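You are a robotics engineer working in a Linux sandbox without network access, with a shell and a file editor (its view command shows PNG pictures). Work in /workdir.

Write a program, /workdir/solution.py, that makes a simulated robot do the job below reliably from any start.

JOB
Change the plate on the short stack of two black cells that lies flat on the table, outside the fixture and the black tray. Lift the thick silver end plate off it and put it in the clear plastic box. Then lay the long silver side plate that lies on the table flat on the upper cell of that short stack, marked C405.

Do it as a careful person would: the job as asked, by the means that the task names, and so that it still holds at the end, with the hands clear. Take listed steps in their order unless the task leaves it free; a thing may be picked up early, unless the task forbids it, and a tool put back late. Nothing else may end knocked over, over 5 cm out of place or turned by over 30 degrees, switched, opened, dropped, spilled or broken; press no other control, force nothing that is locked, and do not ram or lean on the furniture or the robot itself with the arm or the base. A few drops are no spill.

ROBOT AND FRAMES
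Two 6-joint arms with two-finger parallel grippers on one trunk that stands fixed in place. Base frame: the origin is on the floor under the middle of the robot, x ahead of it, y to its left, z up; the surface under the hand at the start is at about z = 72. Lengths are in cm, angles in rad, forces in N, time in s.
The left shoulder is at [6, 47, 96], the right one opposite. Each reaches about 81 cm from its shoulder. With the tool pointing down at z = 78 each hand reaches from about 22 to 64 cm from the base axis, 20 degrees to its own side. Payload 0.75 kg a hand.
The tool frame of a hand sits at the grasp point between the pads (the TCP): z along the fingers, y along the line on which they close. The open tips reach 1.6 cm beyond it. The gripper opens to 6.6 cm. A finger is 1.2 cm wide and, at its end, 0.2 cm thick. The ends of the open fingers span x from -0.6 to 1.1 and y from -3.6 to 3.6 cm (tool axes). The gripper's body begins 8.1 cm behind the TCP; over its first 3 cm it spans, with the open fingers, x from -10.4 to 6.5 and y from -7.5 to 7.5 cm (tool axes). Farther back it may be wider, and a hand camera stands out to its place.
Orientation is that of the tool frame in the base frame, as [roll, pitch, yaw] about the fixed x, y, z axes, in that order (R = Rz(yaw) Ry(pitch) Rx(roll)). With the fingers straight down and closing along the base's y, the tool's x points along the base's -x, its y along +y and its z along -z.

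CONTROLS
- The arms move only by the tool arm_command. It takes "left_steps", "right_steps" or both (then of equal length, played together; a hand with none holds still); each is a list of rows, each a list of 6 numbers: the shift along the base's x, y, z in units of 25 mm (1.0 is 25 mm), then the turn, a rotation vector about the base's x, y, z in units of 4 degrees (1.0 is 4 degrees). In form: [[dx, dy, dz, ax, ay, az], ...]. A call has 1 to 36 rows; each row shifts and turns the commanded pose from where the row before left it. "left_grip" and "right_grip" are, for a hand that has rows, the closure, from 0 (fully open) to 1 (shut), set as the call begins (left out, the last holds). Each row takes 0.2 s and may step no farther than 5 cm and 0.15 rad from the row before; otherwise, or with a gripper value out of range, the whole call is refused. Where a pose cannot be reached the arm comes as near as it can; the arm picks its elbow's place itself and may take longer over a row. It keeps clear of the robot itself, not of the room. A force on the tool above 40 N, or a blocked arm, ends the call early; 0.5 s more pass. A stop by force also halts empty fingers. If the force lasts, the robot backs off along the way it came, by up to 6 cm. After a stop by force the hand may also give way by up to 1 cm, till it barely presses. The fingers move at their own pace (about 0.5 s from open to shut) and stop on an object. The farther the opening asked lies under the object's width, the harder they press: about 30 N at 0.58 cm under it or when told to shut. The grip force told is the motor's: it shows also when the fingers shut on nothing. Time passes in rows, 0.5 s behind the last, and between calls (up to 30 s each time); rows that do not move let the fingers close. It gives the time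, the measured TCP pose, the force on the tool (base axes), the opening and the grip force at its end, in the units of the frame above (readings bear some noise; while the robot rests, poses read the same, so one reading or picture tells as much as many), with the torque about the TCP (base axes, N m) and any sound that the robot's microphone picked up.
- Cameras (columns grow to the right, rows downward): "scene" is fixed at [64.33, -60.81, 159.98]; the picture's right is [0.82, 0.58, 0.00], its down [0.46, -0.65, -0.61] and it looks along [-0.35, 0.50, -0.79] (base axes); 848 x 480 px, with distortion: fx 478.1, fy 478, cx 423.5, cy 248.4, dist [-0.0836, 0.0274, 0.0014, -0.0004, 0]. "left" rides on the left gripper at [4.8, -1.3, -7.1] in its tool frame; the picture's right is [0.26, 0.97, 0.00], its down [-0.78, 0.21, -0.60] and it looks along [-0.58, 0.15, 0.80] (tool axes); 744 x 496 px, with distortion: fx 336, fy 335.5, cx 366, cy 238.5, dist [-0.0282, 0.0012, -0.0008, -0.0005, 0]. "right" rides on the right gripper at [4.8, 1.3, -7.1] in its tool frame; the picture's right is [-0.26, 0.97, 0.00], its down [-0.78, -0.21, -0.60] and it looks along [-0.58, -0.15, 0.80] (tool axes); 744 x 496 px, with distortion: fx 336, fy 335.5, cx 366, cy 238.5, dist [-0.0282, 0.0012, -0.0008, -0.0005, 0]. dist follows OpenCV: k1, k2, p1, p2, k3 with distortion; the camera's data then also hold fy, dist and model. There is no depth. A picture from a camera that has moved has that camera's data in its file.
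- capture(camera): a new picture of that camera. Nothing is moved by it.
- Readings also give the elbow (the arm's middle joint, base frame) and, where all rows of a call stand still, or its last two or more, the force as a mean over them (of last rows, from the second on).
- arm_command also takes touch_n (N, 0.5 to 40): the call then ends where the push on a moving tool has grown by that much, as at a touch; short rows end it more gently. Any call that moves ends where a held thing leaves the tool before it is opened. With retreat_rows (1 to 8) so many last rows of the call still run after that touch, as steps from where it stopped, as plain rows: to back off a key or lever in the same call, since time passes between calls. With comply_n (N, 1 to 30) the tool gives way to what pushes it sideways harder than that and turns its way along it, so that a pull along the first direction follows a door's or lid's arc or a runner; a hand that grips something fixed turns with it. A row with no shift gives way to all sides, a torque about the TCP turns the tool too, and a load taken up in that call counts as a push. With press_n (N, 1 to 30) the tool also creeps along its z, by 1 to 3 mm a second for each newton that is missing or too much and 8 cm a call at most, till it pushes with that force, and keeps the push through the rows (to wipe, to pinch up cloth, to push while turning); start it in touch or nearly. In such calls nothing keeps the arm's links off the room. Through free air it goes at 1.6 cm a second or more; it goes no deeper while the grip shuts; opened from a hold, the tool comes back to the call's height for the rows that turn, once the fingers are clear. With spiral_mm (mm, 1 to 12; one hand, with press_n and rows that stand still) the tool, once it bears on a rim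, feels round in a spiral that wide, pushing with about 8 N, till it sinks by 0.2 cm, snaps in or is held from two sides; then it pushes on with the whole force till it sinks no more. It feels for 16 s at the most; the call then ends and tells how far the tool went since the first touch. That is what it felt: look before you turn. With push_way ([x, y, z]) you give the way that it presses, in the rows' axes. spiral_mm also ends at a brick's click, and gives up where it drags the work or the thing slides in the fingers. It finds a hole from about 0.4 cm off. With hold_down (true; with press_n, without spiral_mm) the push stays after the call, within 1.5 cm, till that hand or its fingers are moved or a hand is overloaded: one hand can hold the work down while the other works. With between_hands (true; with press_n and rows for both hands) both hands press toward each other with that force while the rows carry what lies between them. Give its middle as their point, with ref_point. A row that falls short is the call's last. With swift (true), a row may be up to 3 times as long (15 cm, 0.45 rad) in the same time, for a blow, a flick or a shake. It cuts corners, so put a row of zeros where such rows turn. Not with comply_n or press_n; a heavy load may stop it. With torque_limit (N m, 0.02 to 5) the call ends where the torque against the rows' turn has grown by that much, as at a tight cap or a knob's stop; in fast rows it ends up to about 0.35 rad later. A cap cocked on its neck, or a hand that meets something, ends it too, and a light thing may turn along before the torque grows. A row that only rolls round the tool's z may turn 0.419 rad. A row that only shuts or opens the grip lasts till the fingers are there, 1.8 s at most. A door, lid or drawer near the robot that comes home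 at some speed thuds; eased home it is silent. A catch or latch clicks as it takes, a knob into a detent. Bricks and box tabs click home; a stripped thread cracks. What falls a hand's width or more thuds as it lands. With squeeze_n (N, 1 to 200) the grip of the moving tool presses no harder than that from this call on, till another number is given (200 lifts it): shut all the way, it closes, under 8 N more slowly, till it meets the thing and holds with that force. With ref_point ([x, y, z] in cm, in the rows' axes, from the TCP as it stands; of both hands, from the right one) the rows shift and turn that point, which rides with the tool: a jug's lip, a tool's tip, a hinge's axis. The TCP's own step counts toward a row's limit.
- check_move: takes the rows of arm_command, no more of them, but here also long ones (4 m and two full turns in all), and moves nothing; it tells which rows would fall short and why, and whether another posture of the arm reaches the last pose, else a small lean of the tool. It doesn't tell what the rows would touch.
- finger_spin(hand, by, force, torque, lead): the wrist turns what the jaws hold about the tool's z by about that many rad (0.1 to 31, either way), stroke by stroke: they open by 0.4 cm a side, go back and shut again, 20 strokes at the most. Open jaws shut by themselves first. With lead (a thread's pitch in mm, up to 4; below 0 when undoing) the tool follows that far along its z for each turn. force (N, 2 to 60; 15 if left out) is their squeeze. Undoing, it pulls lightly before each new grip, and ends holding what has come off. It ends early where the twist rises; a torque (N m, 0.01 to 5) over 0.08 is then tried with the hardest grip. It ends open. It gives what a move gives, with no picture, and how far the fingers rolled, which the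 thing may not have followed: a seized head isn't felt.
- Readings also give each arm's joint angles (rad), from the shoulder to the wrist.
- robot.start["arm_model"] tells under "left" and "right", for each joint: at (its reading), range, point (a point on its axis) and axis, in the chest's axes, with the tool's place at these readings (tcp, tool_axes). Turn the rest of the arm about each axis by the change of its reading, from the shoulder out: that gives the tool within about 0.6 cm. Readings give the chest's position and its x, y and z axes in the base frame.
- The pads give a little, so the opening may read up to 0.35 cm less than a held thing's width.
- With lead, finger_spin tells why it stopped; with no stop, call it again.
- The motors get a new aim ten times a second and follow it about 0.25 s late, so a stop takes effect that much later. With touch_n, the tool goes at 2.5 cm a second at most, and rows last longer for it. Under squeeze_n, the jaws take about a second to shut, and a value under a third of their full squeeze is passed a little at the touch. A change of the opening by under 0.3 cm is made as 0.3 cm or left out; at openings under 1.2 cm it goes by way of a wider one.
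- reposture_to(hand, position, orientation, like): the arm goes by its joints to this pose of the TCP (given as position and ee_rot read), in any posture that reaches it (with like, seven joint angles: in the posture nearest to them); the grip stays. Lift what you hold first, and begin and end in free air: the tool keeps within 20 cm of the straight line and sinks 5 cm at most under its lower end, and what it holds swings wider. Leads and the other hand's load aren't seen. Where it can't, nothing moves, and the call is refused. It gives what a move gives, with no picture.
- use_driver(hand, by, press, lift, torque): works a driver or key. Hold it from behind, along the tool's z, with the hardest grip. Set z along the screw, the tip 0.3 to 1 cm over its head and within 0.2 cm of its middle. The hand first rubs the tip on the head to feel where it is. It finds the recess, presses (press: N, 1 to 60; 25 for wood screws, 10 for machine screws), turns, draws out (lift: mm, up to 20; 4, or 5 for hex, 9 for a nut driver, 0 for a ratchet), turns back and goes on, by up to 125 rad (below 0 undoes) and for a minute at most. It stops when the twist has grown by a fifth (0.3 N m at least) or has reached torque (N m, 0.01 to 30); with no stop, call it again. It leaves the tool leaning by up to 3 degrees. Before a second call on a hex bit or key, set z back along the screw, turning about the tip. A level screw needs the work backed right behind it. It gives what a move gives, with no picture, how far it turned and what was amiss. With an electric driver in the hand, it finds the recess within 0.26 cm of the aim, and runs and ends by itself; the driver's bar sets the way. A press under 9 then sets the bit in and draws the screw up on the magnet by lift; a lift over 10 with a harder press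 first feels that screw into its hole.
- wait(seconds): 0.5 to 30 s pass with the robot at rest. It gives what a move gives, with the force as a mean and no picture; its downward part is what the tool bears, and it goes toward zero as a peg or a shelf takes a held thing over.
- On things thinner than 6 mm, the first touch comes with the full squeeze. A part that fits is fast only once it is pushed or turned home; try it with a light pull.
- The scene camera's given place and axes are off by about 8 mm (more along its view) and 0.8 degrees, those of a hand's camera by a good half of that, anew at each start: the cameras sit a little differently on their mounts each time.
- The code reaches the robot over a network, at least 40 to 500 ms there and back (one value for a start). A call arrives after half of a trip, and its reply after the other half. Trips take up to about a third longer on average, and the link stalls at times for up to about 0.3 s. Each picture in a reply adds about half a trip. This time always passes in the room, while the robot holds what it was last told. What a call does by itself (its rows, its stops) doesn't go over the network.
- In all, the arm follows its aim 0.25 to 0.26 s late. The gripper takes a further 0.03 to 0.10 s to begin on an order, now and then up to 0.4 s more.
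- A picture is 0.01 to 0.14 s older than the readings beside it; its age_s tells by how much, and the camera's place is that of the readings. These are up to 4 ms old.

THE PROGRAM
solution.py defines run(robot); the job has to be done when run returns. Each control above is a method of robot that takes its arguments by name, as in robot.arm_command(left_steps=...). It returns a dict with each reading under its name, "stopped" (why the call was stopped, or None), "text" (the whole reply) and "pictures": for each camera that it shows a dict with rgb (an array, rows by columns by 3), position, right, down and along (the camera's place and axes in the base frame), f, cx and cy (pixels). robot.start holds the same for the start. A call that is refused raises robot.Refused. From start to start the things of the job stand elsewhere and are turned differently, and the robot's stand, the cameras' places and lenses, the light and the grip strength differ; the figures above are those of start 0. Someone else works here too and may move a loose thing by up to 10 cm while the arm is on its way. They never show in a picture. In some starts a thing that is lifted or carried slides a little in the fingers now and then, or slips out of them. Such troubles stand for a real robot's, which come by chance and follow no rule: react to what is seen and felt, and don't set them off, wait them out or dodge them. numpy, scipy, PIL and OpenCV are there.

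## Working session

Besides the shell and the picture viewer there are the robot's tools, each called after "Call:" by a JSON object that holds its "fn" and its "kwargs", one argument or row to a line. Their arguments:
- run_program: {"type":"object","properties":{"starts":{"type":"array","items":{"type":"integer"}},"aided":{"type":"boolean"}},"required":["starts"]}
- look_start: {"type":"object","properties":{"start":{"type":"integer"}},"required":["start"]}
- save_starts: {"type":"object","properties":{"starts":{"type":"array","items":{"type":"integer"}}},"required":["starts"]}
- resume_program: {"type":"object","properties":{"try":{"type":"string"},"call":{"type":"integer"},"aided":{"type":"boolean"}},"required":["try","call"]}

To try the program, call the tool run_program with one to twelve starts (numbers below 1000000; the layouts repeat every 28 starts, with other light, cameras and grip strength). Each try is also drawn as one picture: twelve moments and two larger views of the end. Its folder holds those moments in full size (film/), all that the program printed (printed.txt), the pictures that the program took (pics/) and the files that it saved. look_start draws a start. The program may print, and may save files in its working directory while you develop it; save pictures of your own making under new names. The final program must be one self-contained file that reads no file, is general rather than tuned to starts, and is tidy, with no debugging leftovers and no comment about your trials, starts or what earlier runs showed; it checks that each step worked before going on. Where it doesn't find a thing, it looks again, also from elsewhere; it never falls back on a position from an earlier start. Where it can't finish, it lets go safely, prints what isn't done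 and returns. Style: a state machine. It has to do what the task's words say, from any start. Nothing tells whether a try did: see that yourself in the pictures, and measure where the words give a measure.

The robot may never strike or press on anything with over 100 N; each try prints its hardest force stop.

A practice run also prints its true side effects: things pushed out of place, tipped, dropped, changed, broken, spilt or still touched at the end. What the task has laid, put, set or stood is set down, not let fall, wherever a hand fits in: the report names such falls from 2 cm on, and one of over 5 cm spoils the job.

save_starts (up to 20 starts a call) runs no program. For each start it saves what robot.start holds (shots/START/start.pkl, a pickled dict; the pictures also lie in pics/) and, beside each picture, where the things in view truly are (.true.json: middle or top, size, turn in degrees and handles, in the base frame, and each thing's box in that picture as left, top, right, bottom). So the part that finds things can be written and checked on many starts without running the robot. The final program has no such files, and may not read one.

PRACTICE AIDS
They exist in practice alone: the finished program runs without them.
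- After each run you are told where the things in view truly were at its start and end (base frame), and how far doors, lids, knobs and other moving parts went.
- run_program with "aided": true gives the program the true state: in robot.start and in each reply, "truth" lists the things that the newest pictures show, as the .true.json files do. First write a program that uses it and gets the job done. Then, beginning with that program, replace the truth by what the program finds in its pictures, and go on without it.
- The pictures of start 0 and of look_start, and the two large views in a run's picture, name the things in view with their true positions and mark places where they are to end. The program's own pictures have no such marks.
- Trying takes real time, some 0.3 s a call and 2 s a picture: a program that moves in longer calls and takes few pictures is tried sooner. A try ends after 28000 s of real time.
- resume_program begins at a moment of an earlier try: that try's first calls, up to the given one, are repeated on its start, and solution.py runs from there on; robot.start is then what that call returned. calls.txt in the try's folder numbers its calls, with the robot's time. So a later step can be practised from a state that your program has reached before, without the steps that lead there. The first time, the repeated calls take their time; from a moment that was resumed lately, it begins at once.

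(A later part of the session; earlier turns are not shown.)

View /workdir/dev/ends_063.png

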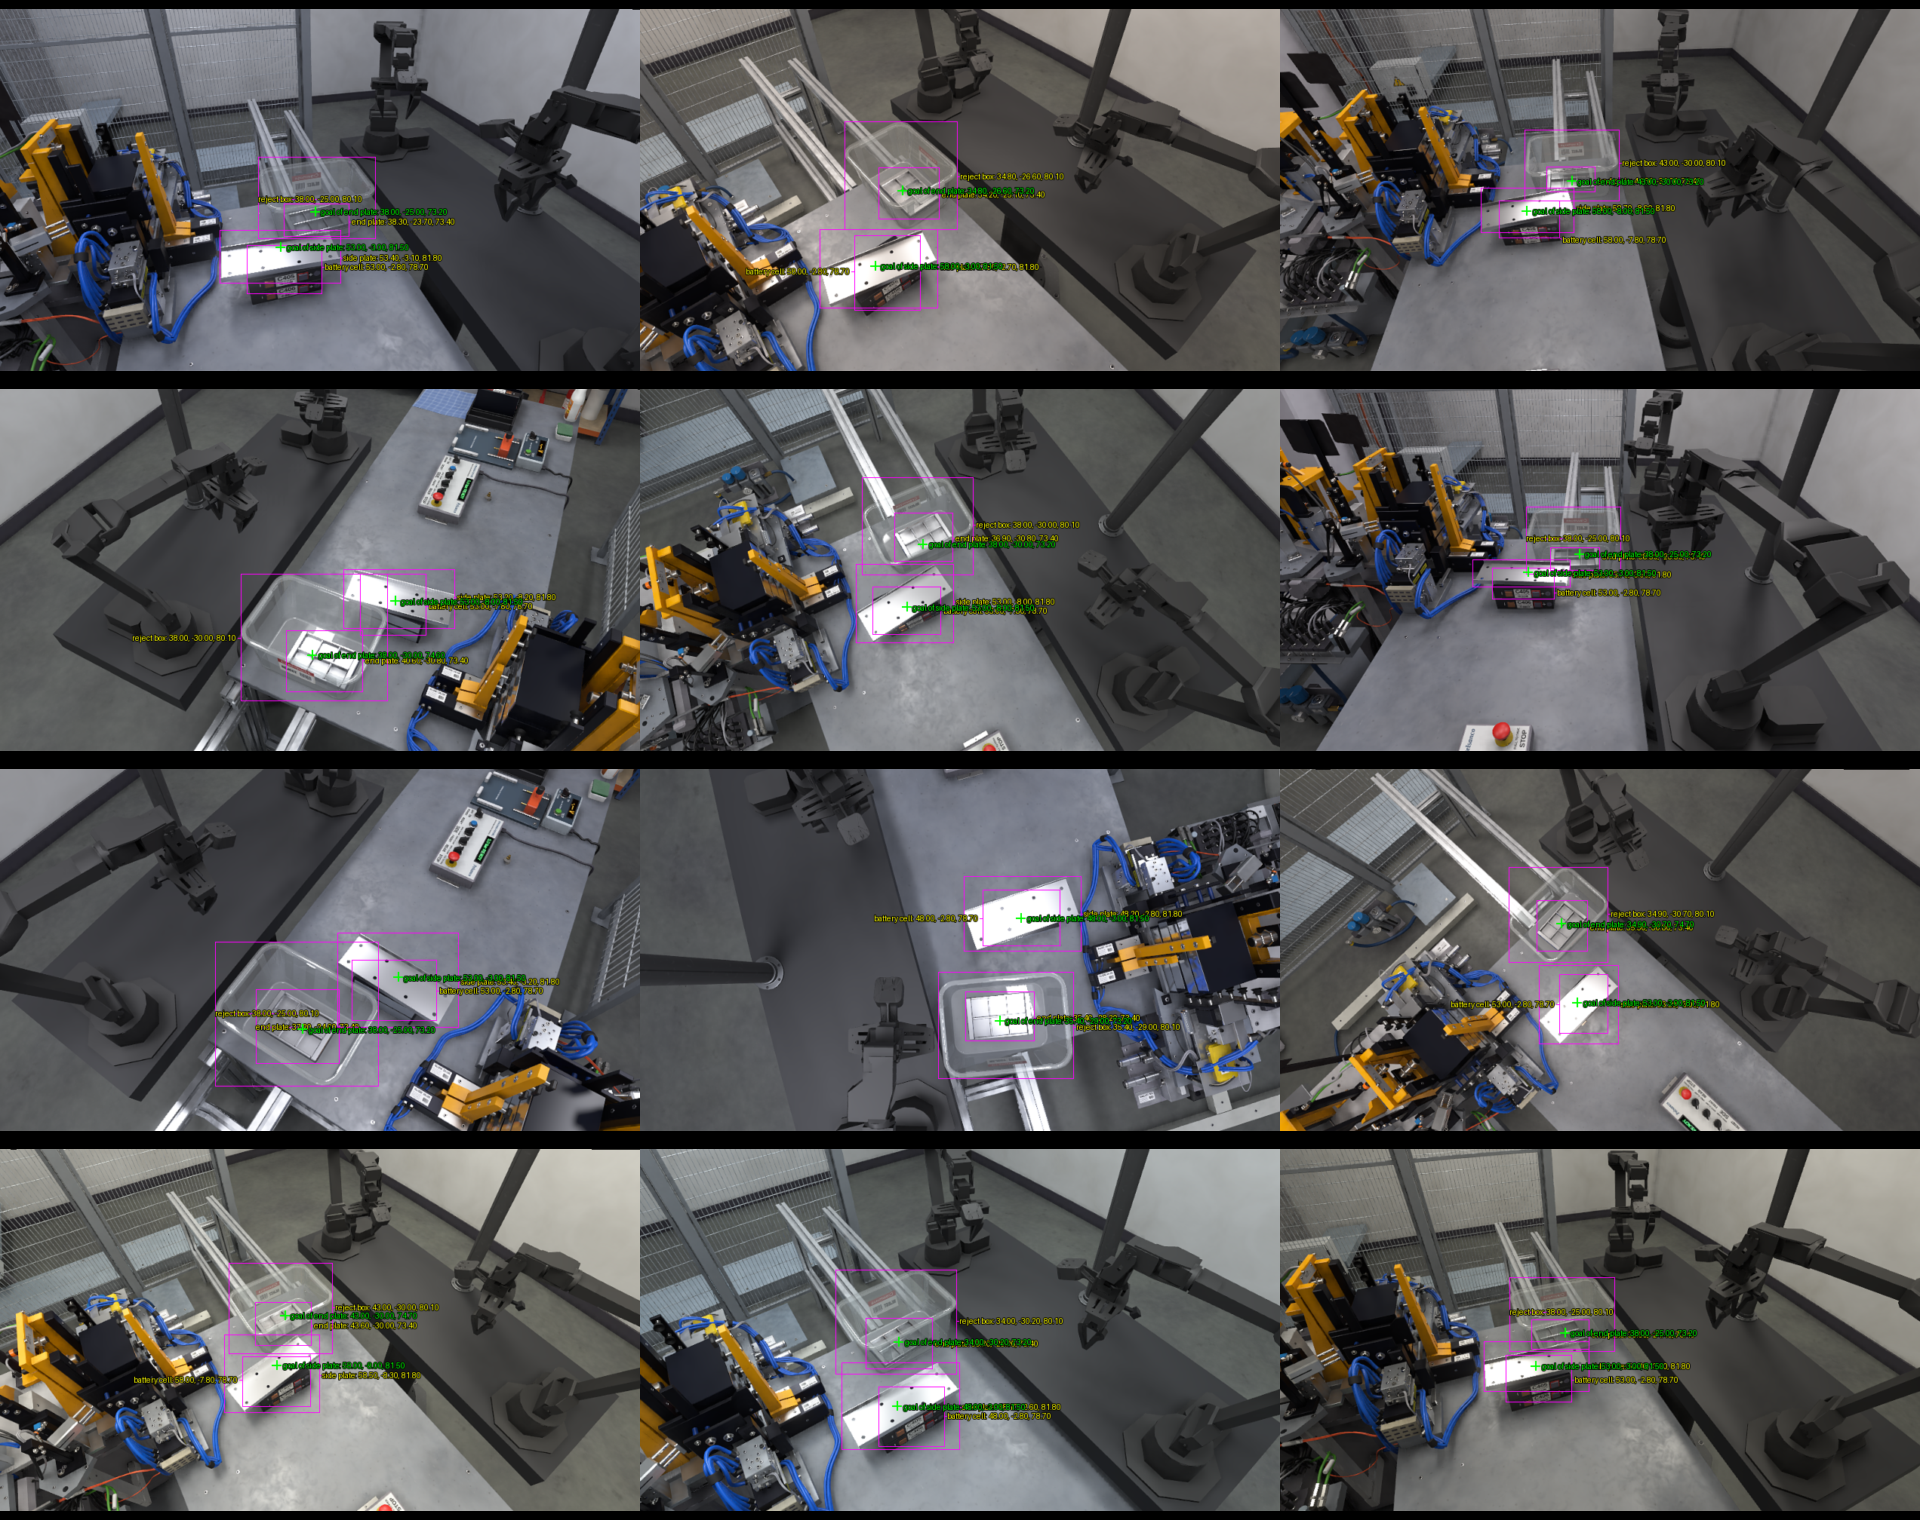

